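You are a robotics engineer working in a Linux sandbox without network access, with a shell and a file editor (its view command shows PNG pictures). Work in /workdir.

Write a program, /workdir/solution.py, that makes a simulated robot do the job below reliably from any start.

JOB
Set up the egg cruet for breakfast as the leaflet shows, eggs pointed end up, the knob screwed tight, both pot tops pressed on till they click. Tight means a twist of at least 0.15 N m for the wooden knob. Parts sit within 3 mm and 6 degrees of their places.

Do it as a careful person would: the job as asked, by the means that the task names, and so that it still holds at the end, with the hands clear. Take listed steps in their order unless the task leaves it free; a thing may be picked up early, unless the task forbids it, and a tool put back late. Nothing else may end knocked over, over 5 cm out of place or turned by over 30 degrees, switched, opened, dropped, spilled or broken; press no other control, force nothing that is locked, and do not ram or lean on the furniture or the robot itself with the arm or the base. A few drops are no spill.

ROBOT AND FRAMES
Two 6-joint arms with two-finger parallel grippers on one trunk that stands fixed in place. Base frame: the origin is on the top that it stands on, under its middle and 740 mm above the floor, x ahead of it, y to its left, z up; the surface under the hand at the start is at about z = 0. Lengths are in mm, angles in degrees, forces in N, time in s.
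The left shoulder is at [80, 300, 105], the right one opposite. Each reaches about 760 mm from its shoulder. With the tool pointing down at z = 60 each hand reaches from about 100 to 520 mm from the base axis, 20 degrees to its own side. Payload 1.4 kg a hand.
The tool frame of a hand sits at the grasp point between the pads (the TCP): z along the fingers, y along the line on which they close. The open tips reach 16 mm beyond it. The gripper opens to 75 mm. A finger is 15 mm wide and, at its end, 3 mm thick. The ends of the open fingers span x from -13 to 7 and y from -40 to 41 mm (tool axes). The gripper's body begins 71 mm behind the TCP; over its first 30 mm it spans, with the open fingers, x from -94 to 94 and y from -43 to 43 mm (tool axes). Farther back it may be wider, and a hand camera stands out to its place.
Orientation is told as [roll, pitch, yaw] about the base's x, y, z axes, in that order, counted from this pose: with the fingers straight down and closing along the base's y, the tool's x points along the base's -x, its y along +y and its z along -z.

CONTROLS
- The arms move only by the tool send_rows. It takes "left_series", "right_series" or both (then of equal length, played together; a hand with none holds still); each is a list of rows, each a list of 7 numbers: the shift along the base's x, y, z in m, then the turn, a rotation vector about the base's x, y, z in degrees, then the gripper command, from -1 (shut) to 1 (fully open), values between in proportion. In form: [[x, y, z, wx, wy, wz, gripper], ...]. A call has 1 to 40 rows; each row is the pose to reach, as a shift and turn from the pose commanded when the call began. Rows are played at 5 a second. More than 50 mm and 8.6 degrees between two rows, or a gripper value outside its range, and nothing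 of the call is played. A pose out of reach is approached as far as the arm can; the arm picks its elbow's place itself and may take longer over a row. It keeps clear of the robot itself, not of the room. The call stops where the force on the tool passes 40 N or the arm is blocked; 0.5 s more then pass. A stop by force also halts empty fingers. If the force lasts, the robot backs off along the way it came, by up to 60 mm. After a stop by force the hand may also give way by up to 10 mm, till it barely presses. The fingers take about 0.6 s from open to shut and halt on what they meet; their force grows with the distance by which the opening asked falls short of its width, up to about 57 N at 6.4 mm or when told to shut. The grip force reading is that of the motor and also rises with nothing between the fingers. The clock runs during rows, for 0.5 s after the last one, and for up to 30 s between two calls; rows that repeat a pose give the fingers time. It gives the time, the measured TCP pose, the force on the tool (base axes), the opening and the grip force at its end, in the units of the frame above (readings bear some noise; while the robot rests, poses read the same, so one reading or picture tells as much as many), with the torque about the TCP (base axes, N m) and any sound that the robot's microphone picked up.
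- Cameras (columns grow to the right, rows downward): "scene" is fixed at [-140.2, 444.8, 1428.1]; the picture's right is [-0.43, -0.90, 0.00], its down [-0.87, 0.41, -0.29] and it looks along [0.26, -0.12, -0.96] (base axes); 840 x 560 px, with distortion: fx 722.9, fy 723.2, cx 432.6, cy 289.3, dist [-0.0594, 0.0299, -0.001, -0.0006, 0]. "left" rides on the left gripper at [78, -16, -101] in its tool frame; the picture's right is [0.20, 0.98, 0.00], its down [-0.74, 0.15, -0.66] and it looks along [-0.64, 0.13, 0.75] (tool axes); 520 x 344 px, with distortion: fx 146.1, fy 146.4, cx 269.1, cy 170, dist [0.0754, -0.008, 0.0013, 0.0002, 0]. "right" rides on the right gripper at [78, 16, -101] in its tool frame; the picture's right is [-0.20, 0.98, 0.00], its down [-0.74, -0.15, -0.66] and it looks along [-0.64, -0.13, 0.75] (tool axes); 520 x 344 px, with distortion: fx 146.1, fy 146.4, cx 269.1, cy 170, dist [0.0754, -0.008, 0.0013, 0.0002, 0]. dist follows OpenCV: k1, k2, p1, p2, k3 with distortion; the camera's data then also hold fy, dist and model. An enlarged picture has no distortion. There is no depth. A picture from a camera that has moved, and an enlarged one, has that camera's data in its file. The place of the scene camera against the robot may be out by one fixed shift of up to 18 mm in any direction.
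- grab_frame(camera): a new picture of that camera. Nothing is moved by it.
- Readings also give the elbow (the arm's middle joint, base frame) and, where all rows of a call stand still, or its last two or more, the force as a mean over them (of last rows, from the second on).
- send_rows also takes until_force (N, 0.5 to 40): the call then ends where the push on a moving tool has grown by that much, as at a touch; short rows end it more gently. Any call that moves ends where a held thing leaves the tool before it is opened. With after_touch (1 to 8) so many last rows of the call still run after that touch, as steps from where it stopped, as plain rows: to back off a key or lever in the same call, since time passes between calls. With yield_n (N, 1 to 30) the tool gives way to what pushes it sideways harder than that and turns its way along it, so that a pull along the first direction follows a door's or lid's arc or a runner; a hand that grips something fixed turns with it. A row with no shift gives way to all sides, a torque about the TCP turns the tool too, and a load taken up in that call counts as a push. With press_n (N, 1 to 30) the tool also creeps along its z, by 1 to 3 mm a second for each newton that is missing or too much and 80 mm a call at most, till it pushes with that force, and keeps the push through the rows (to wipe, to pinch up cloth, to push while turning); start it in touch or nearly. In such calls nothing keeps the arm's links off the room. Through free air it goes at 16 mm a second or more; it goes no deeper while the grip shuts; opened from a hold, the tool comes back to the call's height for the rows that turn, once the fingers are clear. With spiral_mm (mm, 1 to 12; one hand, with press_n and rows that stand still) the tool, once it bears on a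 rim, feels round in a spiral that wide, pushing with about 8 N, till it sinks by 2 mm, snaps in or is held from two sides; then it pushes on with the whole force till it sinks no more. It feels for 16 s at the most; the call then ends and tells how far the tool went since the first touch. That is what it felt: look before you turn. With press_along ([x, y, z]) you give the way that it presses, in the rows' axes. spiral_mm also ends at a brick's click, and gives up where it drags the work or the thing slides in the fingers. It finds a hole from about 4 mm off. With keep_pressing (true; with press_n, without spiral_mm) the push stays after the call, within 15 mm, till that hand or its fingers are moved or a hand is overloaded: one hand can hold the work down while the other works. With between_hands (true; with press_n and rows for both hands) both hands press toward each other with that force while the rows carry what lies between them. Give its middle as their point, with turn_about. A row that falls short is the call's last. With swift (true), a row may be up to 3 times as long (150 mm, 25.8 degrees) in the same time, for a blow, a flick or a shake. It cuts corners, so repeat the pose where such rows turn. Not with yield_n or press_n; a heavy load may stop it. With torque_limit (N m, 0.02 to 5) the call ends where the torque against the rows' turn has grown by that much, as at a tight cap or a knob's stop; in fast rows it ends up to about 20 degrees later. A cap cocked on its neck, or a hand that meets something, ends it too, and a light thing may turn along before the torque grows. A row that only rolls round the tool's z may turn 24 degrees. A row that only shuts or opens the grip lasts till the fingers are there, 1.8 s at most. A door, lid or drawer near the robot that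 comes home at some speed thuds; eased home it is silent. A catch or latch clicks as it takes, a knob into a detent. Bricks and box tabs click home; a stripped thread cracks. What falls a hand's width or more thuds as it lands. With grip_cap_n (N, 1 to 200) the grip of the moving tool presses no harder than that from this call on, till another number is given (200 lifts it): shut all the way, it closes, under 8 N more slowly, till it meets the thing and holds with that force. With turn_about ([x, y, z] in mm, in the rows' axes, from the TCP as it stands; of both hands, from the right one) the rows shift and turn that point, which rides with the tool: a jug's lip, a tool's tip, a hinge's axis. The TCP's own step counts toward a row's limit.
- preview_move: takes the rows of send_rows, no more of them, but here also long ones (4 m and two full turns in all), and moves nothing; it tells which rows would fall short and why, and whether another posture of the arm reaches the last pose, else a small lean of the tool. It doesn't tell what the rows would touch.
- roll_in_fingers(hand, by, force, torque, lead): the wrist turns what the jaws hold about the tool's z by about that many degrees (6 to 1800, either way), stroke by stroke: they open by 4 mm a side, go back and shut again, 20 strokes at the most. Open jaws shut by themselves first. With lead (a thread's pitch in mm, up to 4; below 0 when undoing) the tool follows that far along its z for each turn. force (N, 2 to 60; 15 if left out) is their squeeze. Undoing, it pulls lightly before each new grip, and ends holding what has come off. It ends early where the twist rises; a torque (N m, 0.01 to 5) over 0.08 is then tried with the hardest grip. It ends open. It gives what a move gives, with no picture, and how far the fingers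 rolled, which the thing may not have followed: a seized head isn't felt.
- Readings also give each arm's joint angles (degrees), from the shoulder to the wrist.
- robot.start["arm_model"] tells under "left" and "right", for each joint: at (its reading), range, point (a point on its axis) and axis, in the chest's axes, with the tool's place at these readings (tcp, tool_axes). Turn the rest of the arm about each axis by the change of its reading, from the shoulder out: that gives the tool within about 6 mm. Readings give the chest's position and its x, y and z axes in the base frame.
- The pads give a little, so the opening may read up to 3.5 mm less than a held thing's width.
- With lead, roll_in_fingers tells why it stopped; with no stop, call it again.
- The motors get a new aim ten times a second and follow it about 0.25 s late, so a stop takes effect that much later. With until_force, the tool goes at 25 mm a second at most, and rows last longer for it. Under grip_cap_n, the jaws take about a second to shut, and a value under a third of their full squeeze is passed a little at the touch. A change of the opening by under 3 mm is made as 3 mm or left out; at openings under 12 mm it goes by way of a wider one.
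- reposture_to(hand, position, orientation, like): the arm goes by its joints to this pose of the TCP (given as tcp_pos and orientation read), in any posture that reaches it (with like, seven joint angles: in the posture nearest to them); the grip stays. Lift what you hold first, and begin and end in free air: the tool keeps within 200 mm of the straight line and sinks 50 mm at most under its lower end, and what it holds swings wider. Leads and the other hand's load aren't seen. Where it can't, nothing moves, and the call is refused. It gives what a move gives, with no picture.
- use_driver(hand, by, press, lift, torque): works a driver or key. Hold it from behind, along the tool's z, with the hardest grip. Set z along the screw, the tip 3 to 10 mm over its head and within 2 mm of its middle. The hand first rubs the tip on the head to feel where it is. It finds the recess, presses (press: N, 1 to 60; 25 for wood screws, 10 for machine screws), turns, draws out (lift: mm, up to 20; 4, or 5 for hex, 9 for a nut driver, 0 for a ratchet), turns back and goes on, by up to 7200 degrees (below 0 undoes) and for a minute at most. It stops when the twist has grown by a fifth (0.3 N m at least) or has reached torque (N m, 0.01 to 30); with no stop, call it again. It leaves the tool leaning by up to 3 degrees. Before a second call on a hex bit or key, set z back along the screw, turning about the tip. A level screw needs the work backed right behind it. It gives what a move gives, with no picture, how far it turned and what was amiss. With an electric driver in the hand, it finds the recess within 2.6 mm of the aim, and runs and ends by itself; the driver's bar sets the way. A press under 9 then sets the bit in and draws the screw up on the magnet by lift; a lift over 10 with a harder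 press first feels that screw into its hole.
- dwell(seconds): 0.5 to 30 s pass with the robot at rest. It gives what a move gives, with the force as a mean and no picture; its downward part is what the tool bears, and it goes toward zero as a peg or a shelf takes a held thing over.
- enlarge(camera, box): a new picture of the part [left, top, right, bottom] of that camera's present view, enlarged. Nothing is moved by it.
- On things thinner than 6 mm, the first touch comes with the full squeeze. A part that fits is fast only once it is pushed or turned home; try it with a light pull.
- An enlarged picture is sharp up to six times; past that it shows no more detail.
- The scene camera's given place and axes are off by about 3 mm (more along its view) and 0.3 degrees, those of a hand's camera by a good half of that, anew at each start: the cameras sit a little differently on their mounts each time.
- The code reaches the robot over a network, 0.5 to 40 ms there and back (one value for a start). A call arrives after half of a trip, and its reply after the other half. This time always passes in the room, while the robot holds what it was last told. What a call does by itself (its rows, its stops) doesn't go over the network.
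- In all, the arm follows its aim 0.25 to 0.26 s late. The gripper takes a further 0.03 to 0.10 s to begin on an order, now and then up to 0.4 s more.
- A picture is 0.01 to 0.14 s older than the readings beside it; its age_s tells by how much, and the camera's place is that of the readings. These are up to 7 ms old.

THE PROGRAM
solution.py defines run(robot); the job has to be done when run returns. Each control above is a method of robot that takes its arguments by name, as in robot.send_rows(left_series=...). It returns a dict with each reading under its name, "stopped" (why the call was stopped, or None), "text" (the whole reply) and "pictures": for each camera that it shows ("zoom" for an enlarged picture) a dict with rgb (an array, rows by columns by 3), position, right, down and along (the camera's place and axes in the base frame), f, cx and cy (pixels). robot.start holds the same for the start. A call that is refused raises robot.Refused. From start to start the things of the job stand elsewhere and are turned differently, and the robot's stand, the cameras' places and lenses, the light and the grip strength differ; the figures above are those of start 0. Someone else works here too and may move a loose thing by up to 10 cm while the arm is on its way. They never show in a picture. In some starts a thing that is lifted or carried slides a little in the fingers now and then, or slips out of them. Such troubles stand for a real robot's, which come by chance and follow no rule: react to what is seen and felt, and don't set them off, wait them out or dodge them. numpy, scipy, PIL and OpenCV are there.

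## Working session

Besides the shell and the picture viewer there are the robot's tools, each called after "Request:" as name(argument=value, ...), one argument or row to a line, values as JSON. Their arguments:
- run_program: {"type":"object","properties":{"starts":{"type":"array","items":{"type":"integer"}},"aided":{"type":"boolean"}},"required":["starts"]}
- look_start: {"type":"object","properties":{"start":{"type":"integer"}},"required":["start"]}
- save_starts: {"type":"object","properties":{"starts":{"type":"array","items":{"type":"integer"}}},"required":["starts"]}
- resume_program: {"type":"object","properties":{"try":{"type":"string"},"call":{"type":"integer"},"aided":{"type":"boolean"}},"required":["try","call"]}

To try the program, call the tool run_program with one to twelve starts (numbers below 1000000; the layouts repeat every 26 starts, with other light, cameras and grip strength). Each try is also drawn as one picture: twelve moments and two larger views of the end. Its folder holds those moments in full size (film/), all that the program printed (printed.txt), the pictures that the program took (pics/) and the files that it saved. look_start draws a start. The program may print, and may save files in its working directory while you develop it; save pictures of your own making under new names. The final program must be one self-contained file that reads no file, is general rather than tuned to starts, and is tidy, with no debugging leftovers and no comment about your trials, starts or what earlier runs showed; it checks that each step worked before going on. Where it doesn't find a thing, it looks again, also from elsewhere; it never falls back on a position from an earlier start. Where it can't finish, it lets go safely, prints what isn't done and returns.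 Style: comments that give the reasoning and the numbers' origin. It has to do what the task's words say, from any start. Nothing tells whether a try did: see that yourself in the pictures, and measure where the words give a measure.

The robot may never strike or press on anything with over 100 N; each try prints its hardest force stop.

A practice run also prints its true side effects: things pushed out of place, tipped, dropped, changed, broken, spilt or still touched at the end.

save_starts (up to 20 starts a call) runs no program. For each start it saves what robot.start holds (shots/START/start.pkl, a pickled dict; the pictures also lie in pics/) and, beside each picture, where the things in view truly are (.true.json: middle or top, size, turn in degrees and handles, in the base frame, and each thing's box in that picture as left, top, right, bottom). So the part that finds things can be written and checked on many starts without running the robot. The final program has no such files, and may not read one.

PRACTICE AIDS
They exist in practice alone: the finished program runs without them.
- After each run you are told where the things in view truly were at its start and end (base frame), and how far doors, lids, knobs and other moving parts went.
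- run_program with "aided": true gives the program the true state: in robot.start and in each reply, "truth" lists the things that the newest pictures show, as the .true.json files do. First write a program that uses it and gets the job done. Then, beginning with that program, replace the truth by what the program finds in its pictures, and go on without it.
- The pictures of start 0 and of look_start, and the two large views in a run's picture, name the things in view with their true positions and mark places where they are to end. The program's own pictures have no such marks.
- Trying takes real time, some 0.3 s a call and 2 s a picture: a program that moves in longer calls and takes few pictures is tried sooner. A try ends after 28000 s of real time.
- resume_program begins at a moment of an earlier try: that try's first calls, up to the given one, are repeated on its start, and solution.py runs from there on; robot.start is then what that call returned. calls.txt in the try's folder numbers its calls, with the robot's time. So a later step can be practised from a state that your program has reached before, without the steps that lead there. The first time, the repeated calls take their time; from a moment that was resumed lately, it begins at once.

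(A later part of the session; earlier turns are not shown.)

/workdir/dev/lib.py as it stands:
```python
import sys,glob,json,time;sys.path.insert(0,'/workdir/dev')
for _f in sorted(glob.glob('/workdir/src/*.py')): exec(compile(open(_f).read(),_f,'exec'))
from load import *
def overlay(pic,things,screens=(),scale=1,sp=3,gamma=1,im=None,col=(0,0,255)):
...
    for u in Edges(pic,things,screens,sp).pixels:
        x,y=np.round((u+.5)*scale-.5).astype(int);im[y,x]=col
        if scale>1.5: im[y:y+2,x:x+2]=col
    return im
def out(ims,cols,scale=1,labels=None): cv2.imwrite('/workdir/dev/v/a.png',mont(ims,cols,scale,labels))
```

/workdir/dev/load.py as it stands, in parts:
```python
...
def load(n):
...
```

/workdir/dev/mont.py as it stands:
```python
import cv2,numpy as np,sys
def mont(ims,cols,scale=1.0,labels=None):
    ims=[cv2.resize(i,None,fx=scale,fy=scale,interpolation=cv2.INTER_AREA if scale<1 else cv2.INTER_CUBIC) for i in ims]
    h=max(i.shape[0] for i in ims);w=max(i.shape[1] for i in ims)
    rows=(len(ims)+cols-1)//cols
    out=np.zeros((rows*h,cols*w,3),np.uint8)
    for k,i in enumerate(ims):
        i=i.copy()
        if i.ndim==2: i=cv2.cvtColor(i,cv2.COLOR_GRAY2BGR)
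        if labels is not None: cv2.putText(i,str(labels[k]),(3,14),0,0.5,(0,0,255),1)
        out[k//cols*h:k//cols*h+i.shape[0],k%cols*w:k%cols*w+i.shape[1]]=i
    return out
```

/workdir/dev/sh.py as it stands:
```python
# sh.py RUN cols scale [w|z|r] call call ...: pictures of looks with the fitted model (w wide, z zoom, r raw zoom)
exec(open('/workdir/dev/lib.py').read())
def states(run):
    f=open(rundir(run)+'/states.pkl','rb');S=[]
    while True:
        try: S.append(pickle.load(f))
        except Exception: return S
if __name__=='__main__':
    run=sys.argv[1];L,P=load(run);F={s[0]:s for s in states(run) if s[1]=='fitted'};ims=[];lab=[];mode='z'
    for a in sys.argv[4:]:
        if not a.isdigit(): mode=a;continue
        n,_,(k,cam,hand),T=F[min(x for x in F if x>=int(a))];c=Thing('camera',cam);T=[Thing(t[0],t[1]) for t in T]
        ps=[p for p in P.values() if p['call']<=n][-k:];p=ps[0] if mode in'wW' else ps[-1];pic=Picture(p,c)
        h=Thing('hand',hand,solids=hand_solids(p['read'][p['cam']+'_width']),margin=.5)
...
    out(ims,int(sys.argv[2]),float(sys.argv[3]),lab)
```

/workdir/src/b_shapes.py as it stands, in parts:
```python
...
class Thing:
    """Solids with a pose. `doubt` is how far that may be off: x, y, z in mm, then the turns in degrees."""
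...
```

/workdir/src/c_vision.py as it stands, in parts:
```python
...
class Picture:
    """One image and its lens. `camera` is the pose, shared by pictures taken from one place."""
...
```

View /workdir/dev/v/a.png

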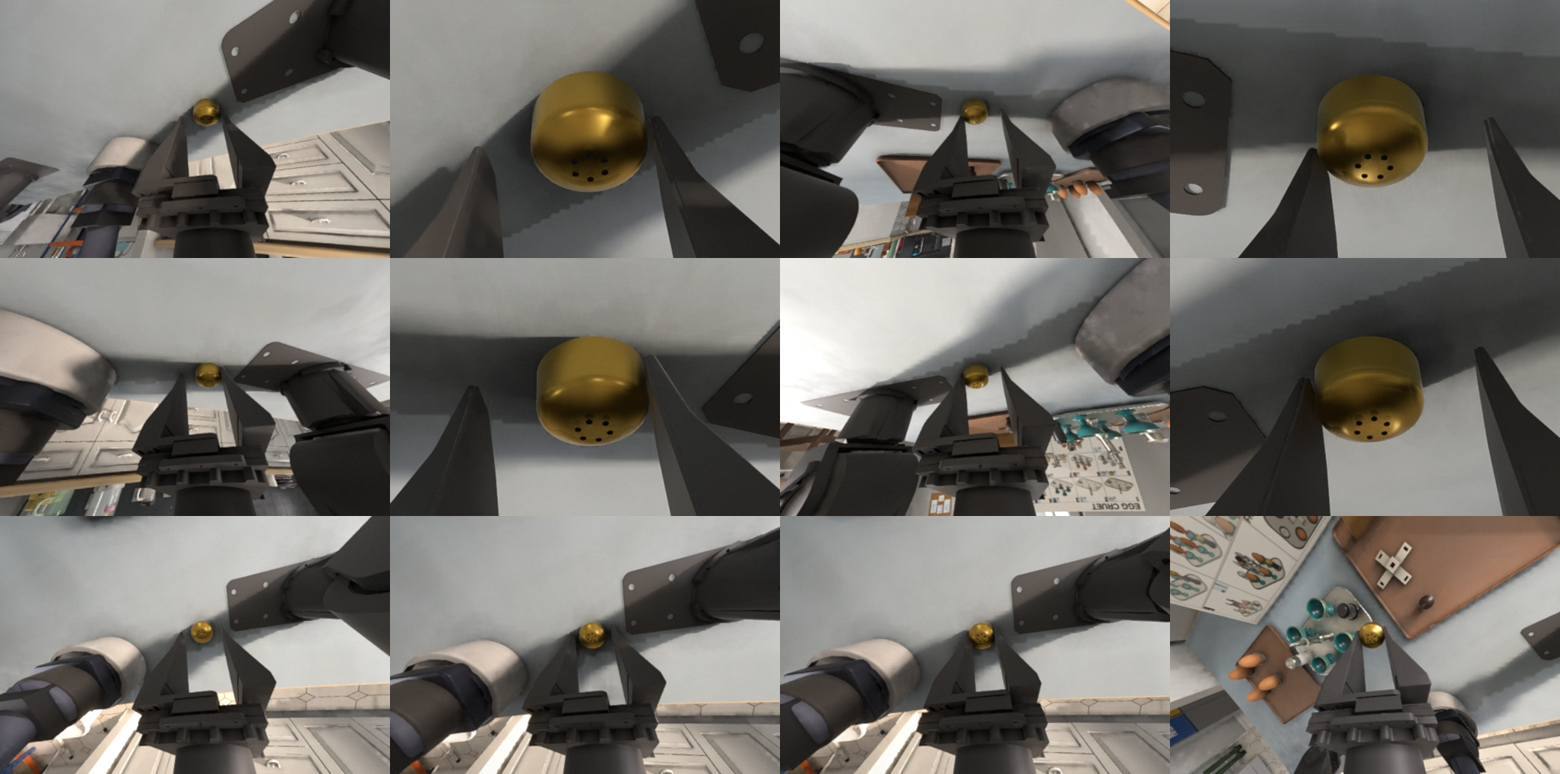

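```bash
cd /workdir && grep -n "MOVE spoon\|PLACED spoon\|TROUBLE\|LOST\|!!\|MISSED\|DROP" runs/031_start104/say.txt | cut -c1-170 | tail -50; cat src/a_kin.py | sed -n 60,147p
```

```text
1:0 DROPS ['pot', 'spoon'] None
22:24 LOST base [347.46 209.74   0.  ] 0.07 421.0
53:69 LOST tray [321.93 -95.06   0.  ] 0.24 104.0
240:278 DROP salt [ 361.42 -103.48  109.13]
241:279   !! left None thud 43.0 [ 2.3 -3.   1.3]
242:280 TROUBLE the salt has slipped out
243:280 LOST salt [ 361.78 -105.55  114.02] 0.73 182.0
347:395   !! left None snap 30.1 [-2.7  0.5 13.3]
385:438   !! left None snap 30.6 [-0.1  0.  13. ]
607:685 TROUBLE the knob does not sit right
625:704   !! left stopped in row 6 (left hand): the held thing left the tool; the commanded pose is now the measured one None 5.3 [ 4.8 -1.3  5. ]
626:704 TROUBLE the knob has slipped out
627:704 LOST knob [388.55 222.69 212.65] 0.82 101.0
669:780 MOVE spoon left 31.23 [451.   3.   8.] to [414. 252.  30.] lean 50 yaw -90 RELAY
687:803 DROP spoon [461.25  56.74 118.93]
688:804   !! left None thud 17.0 [-0.5  0.1 -0.8]
689:805 TROUBLE the spoon has slipped out
690:805 LOST spoon [456.56  55.75 119.96] 0.57 240.0
697:816 MOVE spoon left 29.56 [452. -46.   8.] to [414. 252.  30.] lean 50 yaw -90 RELAY
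740:867   PLACED spoon 0.5 270.0 [-0.23 -1.   -0.23] 0.17 -0.0
741:867 MOVE spoon left 12.54 [416. 253.  30.] to [452. 218.  30.] lean 15 yaw 180 
751:880 LOST spoon [500.03  58.85   1.3 ] 0.05 71.0
753:881 TROUBLE the spoon is not where it was
761:893 MOVE spoon left 25.18 [452. -97.   8.] to [380. 215.  30.] lean 55 yaw 0 RELAY
803:943   PLACED spoon 0.56 410.0 [-0.77 -0.66  0.57] 0.39 0.0
804:943 MOVE spoon left 9.11 [380. 214.  30.] to [413. 252.  30.] lean 20 yaw 0 
836:976   MISSED 70.41
851:991   MISSED 70.8
875:1015   MISSED 70.06
890:1030   MISSED 69.87
912:1052   MISSED 70.04
916:1056 TROUBLE the spoon does not go in
917:1056 MOVE spoon left 40.46 [415. 255. 100.] to [417. 181.  30.] lean 26 yaw 1 RELAY
946:1086   PLACED spoon 0.38 125.0 [-1.61 -1.03 -0.2 ] 2.9 -0.01
947:1086 MOVE spoon left 22.87 [417. 181.  30.] to [453. 218.  30.] lean 35 yaw 90 
985:1129   PLACED spoon 0.48 298.0 [ 0.12 -2.   -1.42] 1.95 -0.0
986:1129 MOVE spoon right 24.97 [ 453. -147.    8.] to [453.   4.   8.] lean 45 yaw 0 RELAY
1023:1172   PLACED spoon 0.6 169.0 [ 1.33 -0.86 -0.04] 0.93 -0.0
1024:1172 MOVE spoon left 14.67 [452.   1.   8.] to [417. 251.  30.] lean 40 yaw 0 
1058:1210   MISSED 71.5
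1080:1232   MISSED 71.69
1085:1237 TROUBLE the spoon has turned in the fingers
1086:1237 MOVE spoon left 26.99 [414. 257. 108.] to [381. 216.  30.] lean 52 yaw 0 RELAY
1094:1245 LOST spoon [414.76 247.93  30.  ] 0.15 247.0
1095:1245 TROUBLE the spoon is not where it was
1156:1408 TROUBLE found no spoon
1213:1567 TROUBLE found no spoon
1233:1589   MISSED 7.3
1234:1589 LOST spoon [293.97 189.41  26.3 ] 0.61 109.0
def frame(p=(0, 0, 0), R=np.eye(3)):
    """4 x 4 poses; like most helpers here it takes one or a whole stack."""
    p = np.asarray(p, float)
    pose = np.zeros(np.broadcast_shapes(p.shape[:-1], R.shape[:-2]) + (4, 4))
    pose[..., :3, :3], pose[..., :3, 3], pose[..., 3, 3] = R, p, 1.0
    return pose


def turn(axis, angle):
    return frame(R=rot(np.multiply.outer(angle, axis)))


def shift(axis, length):
    return frame(np.multiply.outer(length, axis))


def carry(pose, points):
    return np.asarray(points, float) @ pose[..., :3, :3].swapaxes(-1, -2) + pose[..., None, :3, 3]


def change(start, end):
    """Shift and rotation vector from one pose to another, in base axes."""
    return np.concatenate([end[..., :3, 3] - start[..., :3, 3], rotvec(end @ inv(start))], -1)


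def moved(pose, by):
    return frame(pose[..., :3, 3] + by[..., :3], rot(by[..., 3:]) @ pose[..., :3, :3])


def yaw_of(pose):
    return np.degrees(np.arctan2(-pose[..., 0, 1], pose[..., 1, 1]))


def tilt_of(pose):
    return np.degrees(np.arccos(np.clip(pose[..., 2, 2], -1, 1)))


FINGERS_DOWN = turn(Y, 180.0)


def aim(heading, lean):
    """Jaws closing level; the fingers point down and by `lean` toward the heading."""
    return turn(Z, heading) @ turn(Y, -np.asarray(lean)) @ FINGERS_DOWN


# From robot.start["arm_model"]: the way from joint to joint with upper arm upright, forearm level and
# fingers down; each joint's axis, its angle in that posture, and its range.
LINKS = np.array([(0, 0, 105), (20, 0, 0), (0, 0, 264), (245, 0, 60), (0, 0, -74), (0, 0, 0), (-44, 0, -166.25)])
AXES = np.array([Z, Y, Y, Y, X, Z])
SQUARE = np.array([0, 0, 90, 90, 0, 0])
LOW, HIGH = np.array([-148, -88, 2, -88, -88, -118]), np.array([148, 118, 175, 88, 88, 118])
UPPER, FORE, DROP = norm(LINKS[2:5], axis=1)
FORE_BEND = np.degrees(np.arctan2(LINKS[3, 2], LINKS[3, 0]))


def chain(q):
    """Poses of the six joints and then of the tool, from the arm's foot."""
    poses = [np.eye(4)]
    for k in range(6):
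        poses.append(poses[-1] @ frame(LINKS[k]) @ turn(AXES[k], q[..., k] - SQUARE[k]))
    return poses[1:] + [poses[-1] @ frame(LINKS[6]) @ FINGERS_DOWN]


def joints_for(tool):
    """The inverse of `chain`, elbow up; a pose out of reach gives a stretched elbow."""
    wrist = tool @ inv(frame(LINKS[6]) @ FINGERS_DOWN)
    x, y, z = np.moveaxis(wrist[..., :3, 3] - LINKS[0], -1, 0)
    swing = np.arctan2(y, x)
    M = turn(Z, -np.degrees(swing)) @ wrist
    pitch, roll = np.arctan2(M[..., 0, 2], M[..., 2, 2]), np.arctan2(M[..., 1, 0], M[..., 1, 1])
    tilt = np.arcsin(np.clip(-M[..., 1, 2], -1, 1))
    r, z = np.hypot(x, y) - LINKS[1, 0] + DROP * np.sin(pitch), z + DROP * np.cos(pitch)
    bend = np.arccos(np.clip((r * r + z * z - UPPER ** 2 - FORE ** 2) / (2 * UPPER * FORE), -1, 1))
    shoulder = np.arctan2(r, z) - np.arctan2(FORE * np.sin(bend), UPPER + FORE * np.cos(bend))
    elbow = bend + np.radians(FORE_BEND)
    return np.degrees(np.stack([swing, shoulder, elbow, np.pi + pitch - shoulder - elbow, tilt, roll], -1))


def slack(q):
    """Degrees left to the nearest joint stop, or to the stretched elbow, near which the arm no longer follows its rows.

    The command lies a centimetre over the sagging arm, so it is the more stretched the steeper the arm points upward.
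    """
    bend = q[..., 2] - FORE_BEND
    steepness = np.maximum(90 - q[..., 1] - bend / 2, 10)
    return np.minimum(np.minimum(q - LOW, HIGH - q).min(-1), (bend - 6 - 0.4 * steepness) / 3)
```

```bash
cd /workdir && sed -n 804,916p runs/031_start104/say.txt | cut -c1-150 | grep -v "travel\|look left" | head -70; rm -f dev/v/a.png; python dev/sh.py 31_104 4 0.75 z 967 970 973 978 985 988 993 1009 1012 1017 1207 1212
```

```text
943 MOVE spoon left 9.11 [380. 214.  30.] to [413. 252.  30.] lean 20 yaw 0 
947   second look knob 0.65 127.0 [-3.03  0.1   0.    0.   -0.   -0.  ]
947   steer [ 0.68  0.82  3.44  0.01 -1.33 -0.11]
950   steer [ 0.62  0.74  1.21 -0.13  0.25  0.87]
950   thing spoon 0.56 399.0 [378.91 213.67  30.  ]
951   shut 21.2 16.6 [ 1.43  0.54  0.5  -0.14  0.15  0.77] [ 1.8 -0.8  2.1]
955   held 0.51 0.62  [ 0.03  0.08  0.65  0.19 -0.01 -0.07] 20.7
955   lifted 20.7 tilt 0.37 [-1.7  0.8 -2. ]
959   held 0.60 0.66  [-0.25 -0.16  0.16  0.07 -0.08 -0.03] 20.7
960   second look knob 0.57 89.0 [-2.92 -1.87  0.    0.    0.    0.  ]
963   held 0.60 0.59  [-0.01  0.11  0.23 -0.01  0.14  0.  ] 20.7
963   steer [ 2.28  2.42  1.69 -0.12 -0.34 -0.27]
966   held 0.58 0.59  [ 0.01  0.25  0.22 -0.11  0.2   0.04] 20.7
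966   steer [-0.94  0.98  0.33  0.21  0.26  0.22]
969   held 0.58 0.60  [ 0.13  0.09  0.21 -0.01  0.29  0.01] 20.7
969   steer [-0.39  1.38 -1.01  0.41  0.17  0.17]
972   held 0.56 0.60  [ 0.43  0.26  0.19 -0.11  0.54  0.04] 20.7
972   steer [ 0.23  0.78  0.44  0.19 -0.06  0.02]
973   sink 69.38 71.39 [-1.9  0.2  0.4] [ 0.03  2.    0.02  0.32 -0.34 -0.04]
974   sink 62.38 70.21 [-1.   1.   4.4] [0.71 1.48 0.01 0.25 0.18 0.09]
975   sink 55.38 69.5 [-6.5  1.2  1.7] [ 0.41  1.41  0.01  0.23 -0.05  0.22]
976   MISSED 70.41
978   held 0.58 0.56  [ 0.74  0.11 -0.07 -0.05  0.67  0.02] 20.7
981   held 0.57 0.58  [ 0.24  0.14  0.02 -0.08  0.23  0.03] 20.7
981   steer [ 0.67  0.03 -6.2   0.37  0.93  2.21]
984   held 0.59 0.59  [ 0.07  0.06 -0.27 -0.03 -0.13  0.01] 20.7
984   steer [-1.88 -0.91  4.34 -0.52 -0.52  0.14]
987   held 0.58 0.58  [ 0.05  0.02  0.   -0.01  0.02  0.01] 20.7
987   steer [ 0.12 -0.24  1.64 -0.12 -0.24 -0.12]
988   sink 70.57 71.59 [ 0.4  0.5 -0.2] [-0.51  1.15  0.03 -0.01 -0.11 -0.11]
989   sink 63.57 70.41 [-2.4  1.   2.4] [-0.74  0.75  0.02  0.04  0.3   0.05]
990   sink 56.57 69.81 [-0.2  0.9  6.7] [-0.65  1.05  0.02  0.14  0.27  0.01]
991   MISSED 70.8
993   held 0.57 0.53  [ 1.07 -0.25 -0.07  0.16  0.93 -0.06] 20.7
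996   held 0.58 0.58  [ 0.5  -0.06 -0.03  0.04  0.44 -0.01] 20.7
996   steer [ 0.45  2.11 -5.27  0.68  1.03 -0.09]
999   held 0.58 0.59  [-0.12 -0.04 -0.05  0.02 -0.15 -0.01] 20.7
999   steer [-0.82  1.52  1.67  0.17 -0.32  0.04]
1002   held 0.57 0.59  [-0.19  0.02 -0.05 -0.05 -0.2   0.02] 20.7
1002   steer [-0.22  1.48  0.73  0.1  -0.31 -0.04]
1005   held 0.58 0.60  [ 0.27  0.01 -0.1  -0.01  0.17  0.  ] 20.7
1005   steer [-0.29  1.94 -1.12  0.18  0.34  0.48]
1008   held 0.57 0.57  [ 0.68 -0.08 -0.09  0.08  0.57 -0.03] 20.7
1008   steer [ 0.29  1.42  0.26  0.37 -0.15  0.07]
1011   held 0.52 0.56  [ 1.96 -0.23 -0.5   0.17  1.51 -0.06] 20.7
1011   steer [ 0.33  0.86  0.08  0.   -0.05 -0.15]
1012   sink 69.05 70.55 [-2.8  1.   0.2] [-0.12  1.22 -0.01  0.09 -0.22 -0.01]
1013   sink 62.05 69.66 [-3.8  2.   3. ] [-0.18  1.26 -0.01  0.23  0.05  0.21]
1014   sink 55.05 69.17 [-0.3  0.4  6.5] [-0.52  1.12 -0.01  0.25  0.24  0.1 ]
1015   MISSED 70.06
1017   held 0.50 0.58  [ 2.38 -0.16 -1.05  0.09  1.54 -0.03] 20.7
1020   held 0.50 0.55  [ 3.16 -0.15 -1.01  0.13  2.31 -0.05] 20.7
1020   steer [ 0.12  2.54 -3.53  3.43  0.96  0.39]
1023   held 0.53 0.56  [ 0.34  0.   -0.13  0.01  0.47 -0.  ] 20.7
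1023   steer [-0.58  1.27  1.82  0.51 -0.17  0.24]
1026   held 0.56 0.54  [ 0.67  0.07 -0.27 -0.04  0.45  0.02] 20.7
1026   steer [-0.49  0.66  0.63  0.08  0.03 -0.24]
1027   sink 69.58 70.18 [-3.7  0.9 -0.9] [-0.78  0.91  0.01 -0.03 -0.22  0.05]
1028   sink 62.58 69.5 [-2.9  2.5  2.2] [-0.44  0.36  0.    0.07  0.45  0.18]
1029   sink 55.58 68.97 [-1.9  1.2  5.9] [-0.7   0.55  0.    0.03  0.08  0.41]
1030   MISSED 69.87
1032   held 0.53 0.60  [ 1.12  0.08 -0.94 -0.09  0.45  0.04] 20.7
1033   second look spoon 0.24 257.0 [ 2.56  0.14 -0.    0.    0.    0.  ]
1036   held 0.52 0.57  [ 1.03  0.15 -0.35 -0.07  0.65  0.03] 20.7
1036   steer [-0.01 -0.2  -5.32  1.66  0.73  0.32]
1039   held 0.54 0.57  [-0.4   0.35  0.02 -0.27 -0.43  0.13] 20.7
1039   steer [-0.3  -2.19  2.57 -0.72 -0.47 -0.07]
1042   held 0.57 0.58  [ 0.07  0.12 -0.29 -0.12 -0.15  0.06] 20.7
1042   steer [ 0.28 -1.57  0.25 -0.35 -0.14 -0.14]
1045   held 0.59 0.59  [ 0.71 -0.12 -0.3   0.09  0.59 -0.04] 20.7
```

View /workdir/dev/v/a.png

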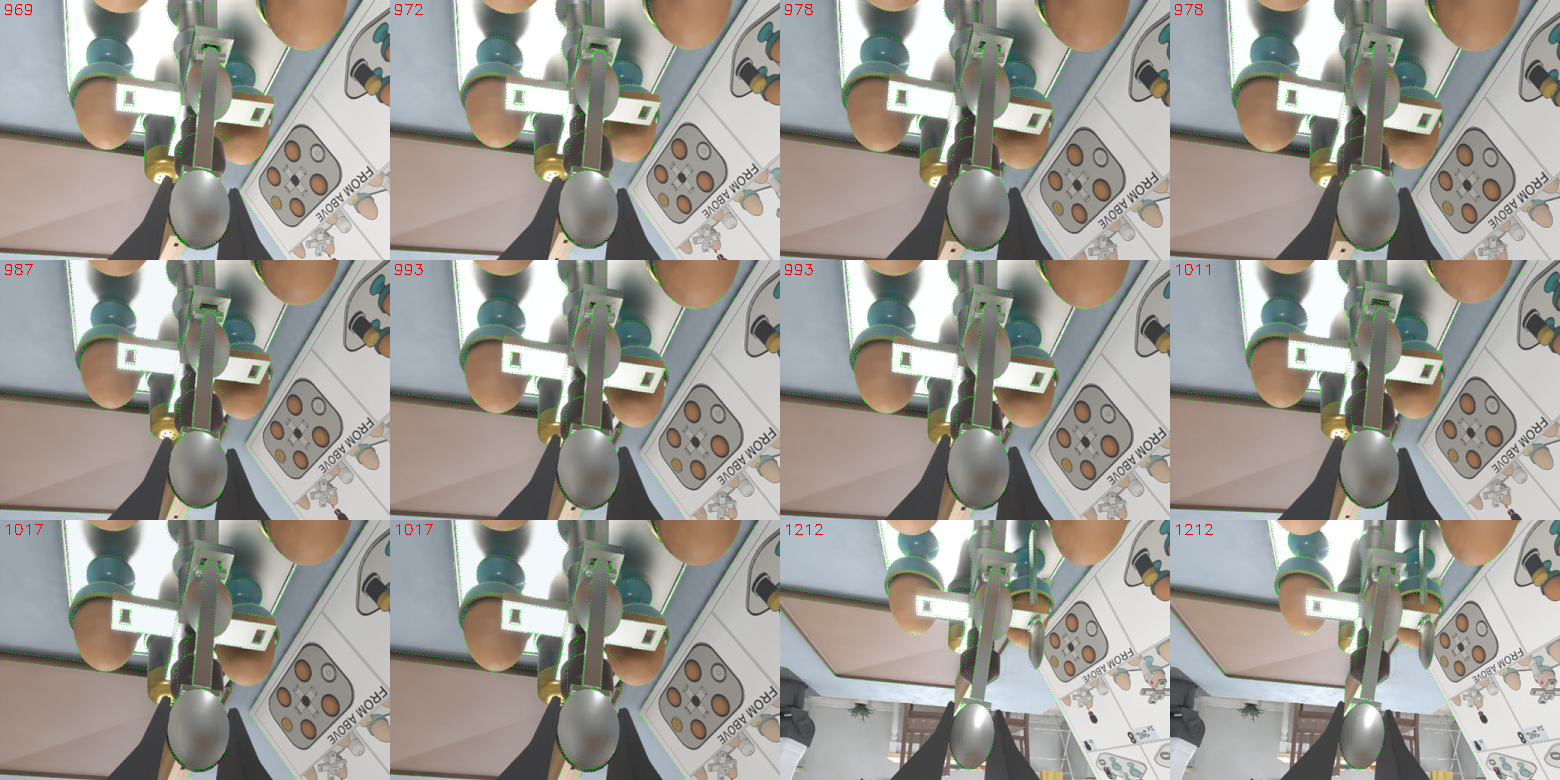

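```bash
cd /workdir && for s in 108 110; do grep -n "MOVE spoon\|PLACED spoon\|TROUBLE\|LOST\|!!\|MISSED\|DROP\|cand spoon" runs/031_start$s/say.txt | cut -c1-210 | tail -22; echo; done; sed -n 150,255p src/b_shapes.py
```

```text
348:398   !! right None snap 30.9 [ 0.6  0.6 14.3]
382:434   !! right None snap 30.3 [ 0.7 -0.9 12.5]
542:611 DROP gallery [ 325.23 -325.38  127.25]
543:612   !! right None thud 32.6 [-0.2  0.  -1.7]
544:613 TROUBLE the gallery has slipped out
545:613 LOST gallery [ 324.84 -327.75  131.86] 0.72 779.0
704:864   !! right stopped in row 10 (right hand): the torque grew by the amount asked; the commanded pose is now the measured one None 24.1 [-0.5 -1.1  0.2]
708:871   !! right stopped in row 4 (right hand): the torque grew by the amount asked; the commanded pose is now the measured one None 24.1 [ 0.   0.1 -0.8]
710:874 MOVE spoon right 13.37 [ 432. -405.    8.] to [ 214. -149.   30.] lean 30 yaw 0 RELAY
723:889 DROP spoon [ 454.75 -410.12  153.05]
724:890   !! right None thud 33.0 [ 1.4 -0.2  0. ]
725:891 TROUBLE the spoon has slipped out
726:891 LOST spoon [ 454.44 -414.5   155.27] 0.68 301.0
728:895 cand spoon 0.56>0.43@577,-375/89
732:907 cand spoon 0.55>0.43@251,224/94
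753:977 cand spoon 0.55>0.39@367,-355/87
769:1025 cand spoon 0.62>0.03@325,-521/90
782:1072 cand spoon 0.56>0.36@601,-385/93
783:1072 TROUBLE found no spoon
792:1099 cand spoon 0.58>0.33@363,-356/90
831:1244 cand spoon 0.55>0.38@507,-354/90 0.57>0.36@364,-356/88
832:1244 TROUBLE found no spoon

706:870   !! left stopped in row 3 (left hand): the torque grew by the amount asked; the commanded pose is now the measured one None 24.7 [ 2.  -1.   0.1]
708:873 MOVE spoon right 15.75 [ 446. -308.    8.] to [276.  44.  30.] lean 25 yaw 0 RELAY
722:890 DROP spoon [ 437.38 -309.74  122.13]
723:891   !! right None thud, thud 33.1 [-0.5 -1.4 -0.6]
724:892 TROUBLE the spoon has slipped out
725:892 LOST spoon [ 437.02 -309.86  123.66] 0.73 308.0
730:908 cand spoon 1.15>1.08@390,-305/90 0.97>0.88@390,-305/92 0.66>0.43@289,735/94
732:908 MOVE spoon right 15.92 [ 448. -257.    8.] to [276.  44.  30.] lean 25 yaw 0 RELAY
773:953   PLACED spoon 0.56 355.0 [ 0.8   0.36 -1.36] 0.65 -0.0
774:953 MOVE spoon left 8.22 [276.  43.  30.] to [308.  83.  30.] lean 10 yaw 180 
816:1003   PLACED spoon 0.64 105.0 [-0.78 -1.01  2.84] 1.39 0.01
817:1003 MOVE spoon right 11.51 [ 447. -157.    8.] to [268. 116.  30.] lean 50 yaw 90 
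852:1044   PLACED spoon 0.36 201.0 [ 0.53 -0.96  0.06] 0.63 0.0
853:1044 MOVE spoon right 4.37 [ 448. -209.    8.] to [236.  76.  30.] lean 35 yaw 0 
889:1086   PLACED spoon 0.56 362.0 [ 1.95  0.3  -1.21] 0.97 0.0
890:1086 MOVE spoon left inf [ 388. -303.    8.] to [277.  45.  30.] lean -45 yaw 0 
891:1086 LOST spoon [ 388.19 -303.32    7.91] 0.59 73.0
892:1086 TROUBLE no hand can bring the spoon to its place
898:1101 cand spoon 1.11>0.94@389,-304/89 0.99>0.92@389,-304/92 0.61>0.20@290,732/89
900:1101 MOVE spoon left inf [ 389. -304.    7.] to [278.  45.  30.] lean -45 yaw 0 
901:1101 LOST spoon [ 389.35 -304.36    6.68] 0.59 73.0
902:1101 TROUBLE no hand can bring the spoon to its place


@functools.lru_cache(maxsize=200)
def skin(solid, spacing):
    """Points on a solid's surface, about `spacing` apart."""
    fine = min(spacing, max(1.5, (solid.high - solid.low).min() / 12))
    points = grid(*[np.linspace(a, b, int((b - a) / fine) + 2) for a, b in zip(solid.low, solid.high)])
    depth = -np.concatenate([solid.distance(some) for some in np.array_split(points, 8)])
    points = points[(depth > -0.5) & (depth < fine)]
    return points[np.unique(np.round(points / spacing), axis=0, return_index=True)[1]] if spacing > fine else points


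def egg_outline():
    s = np.sin(np.radians(np.linspace(-90, 90, 37)))
    return np.c_[20.68 * np.sqrt(1 - s * s) * (1 - 0.11 * s), 27.5 * (1 + s)]


# All sizes were measured in enlarged pictures of the parts. Each part's frame is under its middle, z up.
PLATE, RING_X, PEG_XY, ROD_TOP, SLOT_X, COLLAR, TRAY_FLOOR = 14.0, 98.0, 48.0, 125.0, 36.0, 72.0, 4.0
KNOB_HOME = 113.0  # over the table: plate 14, column 82, gallery 17
SHAPES = {
    "base": [Solid([(0, 8), (45.5, 8), (45.5, 14.3), (44, 15.3), (42.5, 14.3), (42.5, PLATE), (0, PLATE)], (79, 34), crease=80),
             box(3.75, 3.75, PLATE, 111.4),
             Solid([(0, 111.4), (2.85, 111.4), (2.85, ROD_TOP - 1), (1.85, ROD_TOP), (0, ROD_TOP)], crease=80)]
    + [Solid([(16.5, PLATE), (19.7, PLATE), (19.7, 23.2), (16.5, 23.2)], at=(x, 0, 0)) for x in (RING_X, -RING_X)]
    + [Solid([(0, PLATE), (3.5, PLATE), (3.5, 25.8), (2.3, 27), (0, 27)], at=p) for p in PEG_XY * grid((1, -1), (1, -1), 0)],
    "tray": [Solid([(0, 0), (10.6, 0), (12.4, 9.2), (10.9, 10.4), (9.4, 9.2), (8.4, 5.5), (6.4, TRAY_FLOOR), (0, TRAY_FLOOR)],
                   (137.7, 117.7), crease=89)],
    "column": [Solid([(5.8, 0), (15, 0), (15, 3), (8.8, 8.3), (8.8, 37.7), (12.1, 40.5), (8.8, 48), (8.8, 75.9), (11, 82), (5.8, 82)],
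                     crease=20)],
    "cup": [Solid([(0, 0), (16.8, 0), (16.8, 3.1), (7.65, 9), (7.65, 19.5), (16.1, 26.7), (22.2, 33), (23.9, 41), (24.25, 45),
                   (21.3, 45), (19, 34), (11, 27), (0, 27)], crease=70)],
    "egg": [Solid(egg_outline())],
    "nest": [Solid([(13.7, 0), (16.2, 0), (22.5, 11.7), (19.4, 11.7)])],
    "pot": [Solid([(0, 0), (15, 0), (16, 1), (16, 45), (15, 46), (12, 46), (12, 52.8), (10.8, 54), (0, 54)], crease=60)],
    "top": [Solid([(0, 0), (16, 0), (16, 12.7), (14.5, 15.85), (9, 19.4), (0, 20)], crease=70)],
    "knob": [Solid([(0, 0), (8.9, 0), (8.9, 13.7), (12.85, 16.1), (12.85, 26.8), (12.5, 27.8), (3.4, 35.2), (0, 35.2)], crease=85)],
    "gallery": [box(42.5, 9, 0, 6), box(9, 42.5, 0, 6), Solid([(4.1, 0), (10.55, 0), (10.55, 17), (4.1, 17)], mitred=True)]
    + [Solid([(2.67, 5.95), (2.68, 5.95), (2.67, 6)], (0, 2.33), True, SLOT_X * R[:, 0], R, 179)
       for R in rot(np.outer(range(0, 360, 90), Z))],
    "block": [box(10.9, 94.8, 0, 75.8)],
    "spoon": [Solid([(0, 0), (10.6, 0), (10.6, 1.2), (8, 3.8), (4, 5.5), (0, 6)], at=(-2.75, 0, 89.7),
                    axes=np.array([[0, 0, 1], [1, 0, 0], [0, 1.49, 0]]), crease=70),
              box(1.6, 7.4, COLLAR, COLLAR + 3.5),
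              Solid([(0, 0), (1.7, 0), (3.2, 4.5), (3.2, COLLAR), (0, COLLAR)], mitred=True, axes=np.diag([0.41, 1, 1]))]
    # The handle's tip is small but must find the slot, so it is listed thrice more to weigh in the fit.
    + [Solid([(0, 0), (1.7, 0), (3.2, 4.5), (0, 12)], mitred=True, axes=np.diag([0.41, 1, 1]), crease=179)] * 3,
    "leaflet": [box(1.5, 210.4, 0, 302.5)],
    "stand": [Solid([(0, 0), (55, 0), (55, 45), (42, 45), (42, 90), (0, 90)]), box(55, 70, 470, 690, at=(-110, 0, 0)),
              Solid([(0, 0), (22, 0), (22, 430), (0, 430)], at=(0, 0, 70), axes=rot(-19 * Y))]
    + [box(35, 100, 0, 3, at=(60, y, 0)) for y in (300, -300)]
    + [Solid([(0, 0), (38, 0), (38, 70), (50, 70), (50, 145), (0, 145)], at=(60, y, 0)) for y in (300, -300)],
}

# A finger's sections along the tool's z: z, then x from and to, then y from and to, counted out from the pad.
FINGER = np.array([(16, -5, 4, 0, 3), (-8, -19, 8, 0, 6.5), (-24, -36, 9.5, 0.8, 11), (-40, -55, 11, 1.5, 18), (-62, -95, 12, 3, 27)])
PALM = [Hull(grid((-95, 14), (-44, 44), (-62, -100))), Hull(grid((-78, -10), (-34, 34), (-100, -200)))]
LENS = Hull(grid((68, 98), (-32, 32), (-90, -125)))


def fingertips(width):
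    """The last 40 mm of both fingers as they look in a picture, in the tool's frame."""
    return [Thing("finger", frame((1.21, side * (width / 2 + 1.33), 14.46)),
                  solids=[Solid([(0, -39.5), (4.47, -39.5), (1.39, 0), (0, 0)], (-0.612, 0), True,
                                axes=np.array([[6.88, 0, 0.542], [0, 1, -0.1085 * side], [0, 0, 1]]), crease=179)])
            for side in (1, -1)]


def hand_solids(width):
    return PALM + [Hull([(x, side * (width / 2 + y), row[0]) for row in pair for x in row[1:3] for y in row[3:]])
                   for side in (1, -1) for pair in zip(FINGER, FINGER[1:])]


@functools.lru_cache(maxsize=None)
def hand_points(width):
    """Points on the hand, close together near the tips, for finding what it would touch."""
    points = []
    for z in (16, 11, 5, -2, -10, -18, -27, -36, -45, -54, -62):
        x0, x1, y0, y1 = (np.interp(-z, -FINGER[:, 0], column) for column in FINGER.T[1:])
        sides = np.outer((1, -1), (width / 2 + y0, width / 2 + y1)).ravel()
        points.append(grid(np.linspace(x0, x1, int((x1 - x0) / 12) + 2), sides, z))
    return np.concatenate(points + [skin(PALM[0], 20.0), skin(PALM[1], 30.0), skin(LENS, 18.0), LENS.points, PALM[0].points])


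class Relief:
    """The height of everything on the table. The hand always comes from above, so that is all it must know."""

    CELL, CORNER, SIZE = 2.0, np.array([-500.0, -1000.0]), (700, 1000)

    def __init__(self, things):
        self.maps = {0: np.zeros(self.SIZE, np.float32)}
        for thing in things:
            points = thing.world(thing.skin(1.5))
            np.maximum.at(self.maps[0], self.cells(points), points[:, 2].astype(np.float32))

    def cells(self, points):
        cell = np.clip(((points[..., :2] - self.CORNER) / self.CELL + 0.5).astype(int), 0, np.array(self.SIZE) - 1)
        return cell[..., 0], cell[..., 1]

    def gap(self, points, margin):
        """How high each point is over the highest thing within `margin` of it."""
        if margin not in self.maps:
            disc = cv2.getStructuringElement(cv2.MORPH_ELLIPSE, (2 * int(margin / self.CELL) + 1,) * 2)
            self.maps[margin] = cv2.dilate(self.maps[0], disc)
        return points[..., 2] - self.maps[margin][self.cells(points)]
```

```bash
cd /workdir && cat dev/sh.py dev/replay.py dev/t21.py dev/t27.py dev/ed.py; rm -f dev/v/a.png; ls runs/031_start108/pics | awk -F_ '$1>=890 && $1<=912' | grep png | tr '\n' ' '; echo; ls runs/031_start110/pics | awk -F_ '$1>=1086 && $1<=1102' | grep png | tr '\n' ' '
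```

```text
# sh.py RUN cols scale [w|z|r] call call ...: pictures of looks with the fitted model (w wide, z zoom, r raw zoom)
exec(open('/workdir/dev/lib.py').read())
def states(run):
    f=open(rundir(run)+'/states.pkl','rb');S=[]
    while True:
        try: S.append(pickle.load(f))
        except Exception: return S
if __name__=='__main__':
    run=sys.argv[1];L,P=load(run);F={s[0]:s for s in states(run) if s[1]=='fitted'};ims=[];lab=[];mode='z'
    for a in sys.argv[4:]:
        if not a.isdigit(): mode=a;continue
        n,_,(k,cam,hand),T=F[min(x for x in F if x>=int(a))];c=Thing('camera',cam);T=[Thing(t[0],t[1]) for t in T]
        ps=[p for p in P.values() if p['call']<=n][-k:];p=ps[0] if mode in'wW' else ps[-1];pic=Picture(p,c)
        h=Thing('hand',hand,solids=hand_solids(p['read'][p['cam']+'_width']),margin=.5)
        ims.append((np.clip(pic.rgb[:,:,::-1]/255,0,1)**.75*255).astype(np.uint8) if mode in'rW' else overlay(pic,T,[h],sp=4,gamma=.75,col=(0,255,0)));lab.append(str(n))
    out(ims,int(sys.argv[2]),float(sys.argv[3]),lab)
__name__,_n='x',__name__
exec(open('/workdir/dev/sh.py').read());__name__=_n
_src=open('/workdir/dev/rec.py').read().replace("open('say.txt','w')","sys.stdout");exec(_src)
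class Fake:
    Refused=RuntimeError
    def __init__(s,L,n): s.L,s.n,s.start=L,n,(L[0][3] if len(L[0][3]['pictures'])==3 else dict(L[4][3],pictures={c:L[k+1][3]['pictures'][c] for k,c in enumerate(('scene','left','right'))}))
    def state(s,*a): pass
    def fitted(s,p,t,sc): s.last=(p,t,sc)
    def nxt(s,**kw):
        s.n+=1;return s.L[s.n][3]
    grab_frame=enlarge=nxt
_C={}
def at(run,n,what='look'):
    if run not in _C: _C[run]=load(run)[0],states(run)
    L,S=_C[run];s=[x for x in S if x[1]==what and x[0]<n][-1];job=Job(Fake(L,s[0]));load_state(job,s[3],True);return job,s[2]
def relook(run,n,pert=None):
    job,(h,details)=at(run,n);arm=job.arms[h=='right']
    if pert is not None: arm.rest=moved(arm.tool,np.array(pert,float))@inv(arm.tool)@arm.rest
    job.look(arm,*details);return job,arm
# offline planning of the whole job on worlds made from the truth
exec(open('/workdir/dev/replay.py').read())
def say(*a): pass
def world(s):
    st=pickle.load(open(f'/workdir/shots/{s}/start.pkl','rb'));f=Fake.__new__(Fake);f.start=st;job=Job(f)
    T=[t for c in('scene','left','right') for t in json.load(open(f'/workdir/shots/{s}/pics/000_{c}.true.json'))['things']]
    def add(kind,x,y,yaw=0.,tilt=0):
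        w=[t for t in job.parts if t.kind==kind and not t.known]
        if w and all(norm(t.p[:2]-(x,y))>10 for t in job.all(kind)): job.adopt(w[0],Thing(kind,frame((x,y,0))@turn(Z,float(yaw))@resting(kind,tilt)))
    def get(n): return [t for t in T if n in t['name']]
    b=get('base')[0];c=get('column')[0];g=get('gallery')[0];gx,gy,_=g['centre']
    add('base',*b['centre'][:2],b['yaw']);job.ring_shades=[-1. if abs(wrap(yaw_of(job.one('base').pose)-b['yaw']))<5 else 1.]
    add('tray',c['centre'][0]-95,c['centre'][1]+86,c['yaw']+90);add('tray',gx,gy-67.5);add('block',gx+105,gy-68);add('leaflet',515,b['centre'][1],0,30)
    for k,n in(('cup','cup'),('egg','boiled'),('gallery','gallery'),('column','column'),('pot','pepper'),('pot','salt')):
        for t in get(n): add(k,*t['centre'][:2],t['yaw'])
    add('top',gx-90,gy-159);add('top',gx-90,gy-93);add('knob',gx-100,gy-8,s*77%360,90*(s%3>0))
    for k in('cup','egg'):
        for d in ((-190,90),(-190,170),(-95,85),(-95,170)): add(k,*(np.array(c['centre'][:2])+d))
    for a in job.arms: a.q=posture(0.)
    return job
def dry(job):
    o=[]
    def travel(arm,q):
        try: n=len(way_to(job,arm,q))
        except Trouble as e: o.append('NOWAY!%s%s%s%s'%(arm.hand,arm.tool[:3,3].round(),arm.tool_at(q)[:3,3].round(),own_room(np.array([arm.q,q])).round()))
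        arm.q=q
    job.travel=travel
    def pick(m):
        a,t=m.arm,m.thing;job.park(job.other(a));a.jaws=opening_for(t.kind,m.grip,8.);travel(a,a.joints(shift(Z,rise_for(t.kind))@t.pose@m.grip))
        a.held,a.in_hand,a.width=t,inv(m.grip),width_at(t.kind,m.grip);se=job.perch(t);a.q=a.joints(drawn_out(a,se,best_slant(a,t.kind,se,t.pose@m.grip)[0],se.depth+HOVER)@t.pose@m.grip);t.seat=None
    def place(m):
        a,t=m.arm,m.thing;g=m.seat.pose@m.grip_there@a.in_hand;travel(a,a.joints(drawn_out(a,m.seat,best_slant(a,t.kind,m.seat,m.seat.pose@m.grip_there)[0],m.seat.depth+HOVER)@g@inv(a.in_hand)))
        t.pose=g;t.seat=m.seat if m.seat.depth else None;a.held=None;a.width+=13;a.jaws=a.width;a.q=a.joints(shift(Z,rise_for(t.kind))@g@inv(a.in_hand))
        o.append('%s%s%.0f%s'%(t.name[:3],a.hand[0].upper(),m.cost,('ef'[int(abs(m.grip[0,1])>.7)] if t.kind=='spoon' else '')+('' if m.seat is m.goal else '>')))
    job.pick,job.place=pick,place;job.tight=True
    try:
        while True:
            x=next(job.open_steps(),None)
            if not x: break
            job.bring(*x[1:])
    except Trouble as e: o.append('FAIL '+str(e))
    return o
if __name__=='__main__':
  for s in map(int,sys.argv[1:]):
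    t0=time.time();o=dry(world(s));print(s,'%.0fs'%(time.time()-t0),*o,flush=True)
exec(open('/workdir/dev/lib.py').read())
for run in sys.argv[1:]:
    L,P=load(run);T={}
    for n,name,kw,r,tag in L:
        t=r.get('truth')
        if t:
            for x in (t['things'] if isinstance(t,dict) and 'things' in t else t): T[x['name']]=(n,x)
    print(run)
    for k,(n,x) in T.items(): print('  ',n,{a:b for a,b in x.items() if a not in('box','boxes')})
def edit(p,*pairs):
    p='/workdir/'+p;s=open(p).read()
    for a,b in zip(pairs[::2],pairs[1::2]):
        assert s.count(a)==1,(p,a,s.count(a));s=s.replace(a,b)
    open(p,'w').write(s)

def between(p,a,b,new):
    p='/workdir/'+p;s=open(p).read();assert s.count(a)==1,a;i=s.index(a);j=s.index(b,i) if b else len(s);open(p,'w').write(s[:i]+new+s[j:])
890_right.png 891_zoom.png 893_right.png 894_zoom.png 896_right.png 897_zoom.png 903_right.png 904_zoom.png 906_right.png 907_zoom.png 909_right.png 910_zoom.png 
1087_right.png 1088_zoom.png 1091_right.png 1092_zoom.png 
```

```bash
cd /workdir && export OMP_NUM_THREADS=1 && cat dev/lib.py dev/load.py | head -70; cat > dev/t40.py <<'E'
exec(open('/workdir/dev/replay.py').read())
ims=[];lab=[]
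for run,rng in (('31_108',(892,893,894,895,1072)),('31_110',(908,1101,1087))):
    L,P=load(run)
    for p in P.values():
        if p['call'] in rng: ims.append((np.clip(Picture(p,Thing('camera')).rgb[:,:,::-1]/255,0,1)**.75*255).astype(np.uint8));lab.append(run+' '+str(p['call']))
ims=[cv2.resize(i,(520,344)) for i in ims]
out(ims,4,.75,lab)
E
python dev/t40.py
```

```text
import sys,glob,json,time;sys.path.insert(0,'/workdir/dev')
for _f in sorted(glob.glob('/workdir/src/*.py')): exec(compile(open(_f).read(),_f,'exec'))
from load import *
def overlay(pic,things,screens=(),scale=1,sp=3,gamma=1,im=None,col=(0,0,255)):
    if im is None: im=cv2.resize((np.clip(pic.rgb[:,:,::-1]/255,0,1)**gamma*255).astype(np.uint8),None,fx=scale,fy=scale,interpolation=cv2.INTER_CUBIC)
    for u in Edges(pic,things,screens,sp).pixels:
        x,y=np.round((u+.5)*scale-.5).astype(int);im[y,x]=col
        if scale>1.5: im[y:y+2,x:x+2]=col
    return im
def out(ims,cols,scale=1,labels=None): cv2.imwrite('/workdir/dev/v/a.png',mont(ims,cols,scale,labels))
import pickle,glob,cv2,numpy as np,sys,re,os
sys.path.insert(0,'/workdir/dev')
from mont import mont
np.set_printoptions(precision=2,suppress=True,linewidth=200)
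def rundir(n):
    a=str(n).split('_'); return sorted(glob.glob(f'/workdir/runs/{int(a[0]):03d}_'+('start'+a[1] if len(a)>1 else '*')))[0]
class LP(dict):
    def __missing__(s,k):
        if k=='rgb': return cv2.imread(s['file'])[:,:,::-1].copy()
        raise KeyError(k)
def load(n):
    d=rundir(n);f=open(d+'/log.pkl','rb');L=[]
    while True:
        try: L.append(pickle.load(f))
        except Exception: break
    off=0 if os.path.exists(d+'/pics/000_scene.png') else min(n for n in range(1,9000) if os.path.exists(f'{d}/pics/{n+1:03d}_scene.png') and os.path.exists(f'{d}/pics/{n+2:03d}_left.png'))
    num=lambda x:int(os.path.basename(x).split('_')[0])
    fs=iter(sorted([x for x in glob.glob(d+'/pics/*.png') if num(x)>off],key=num))
    pics={};last=L[0][3]
    for n_,name,kw,r,tag in L:
        if 'left_tcp_pos' in r: last=r
        for c,p in list(r['pictures'].items()):
            p=LP(p);r['pictures'][c]=p;p['file']=f'{d}/pics/{off:03d}_{c}.png' if name=='start' else next(fs,'')
            p['cam']=kw.get('camera',c);p['read']=last;p['tag']=tag;p['call']=n_;p['reply']=r;pics[c if name=='start' else n_]=p
    return L,pics
```

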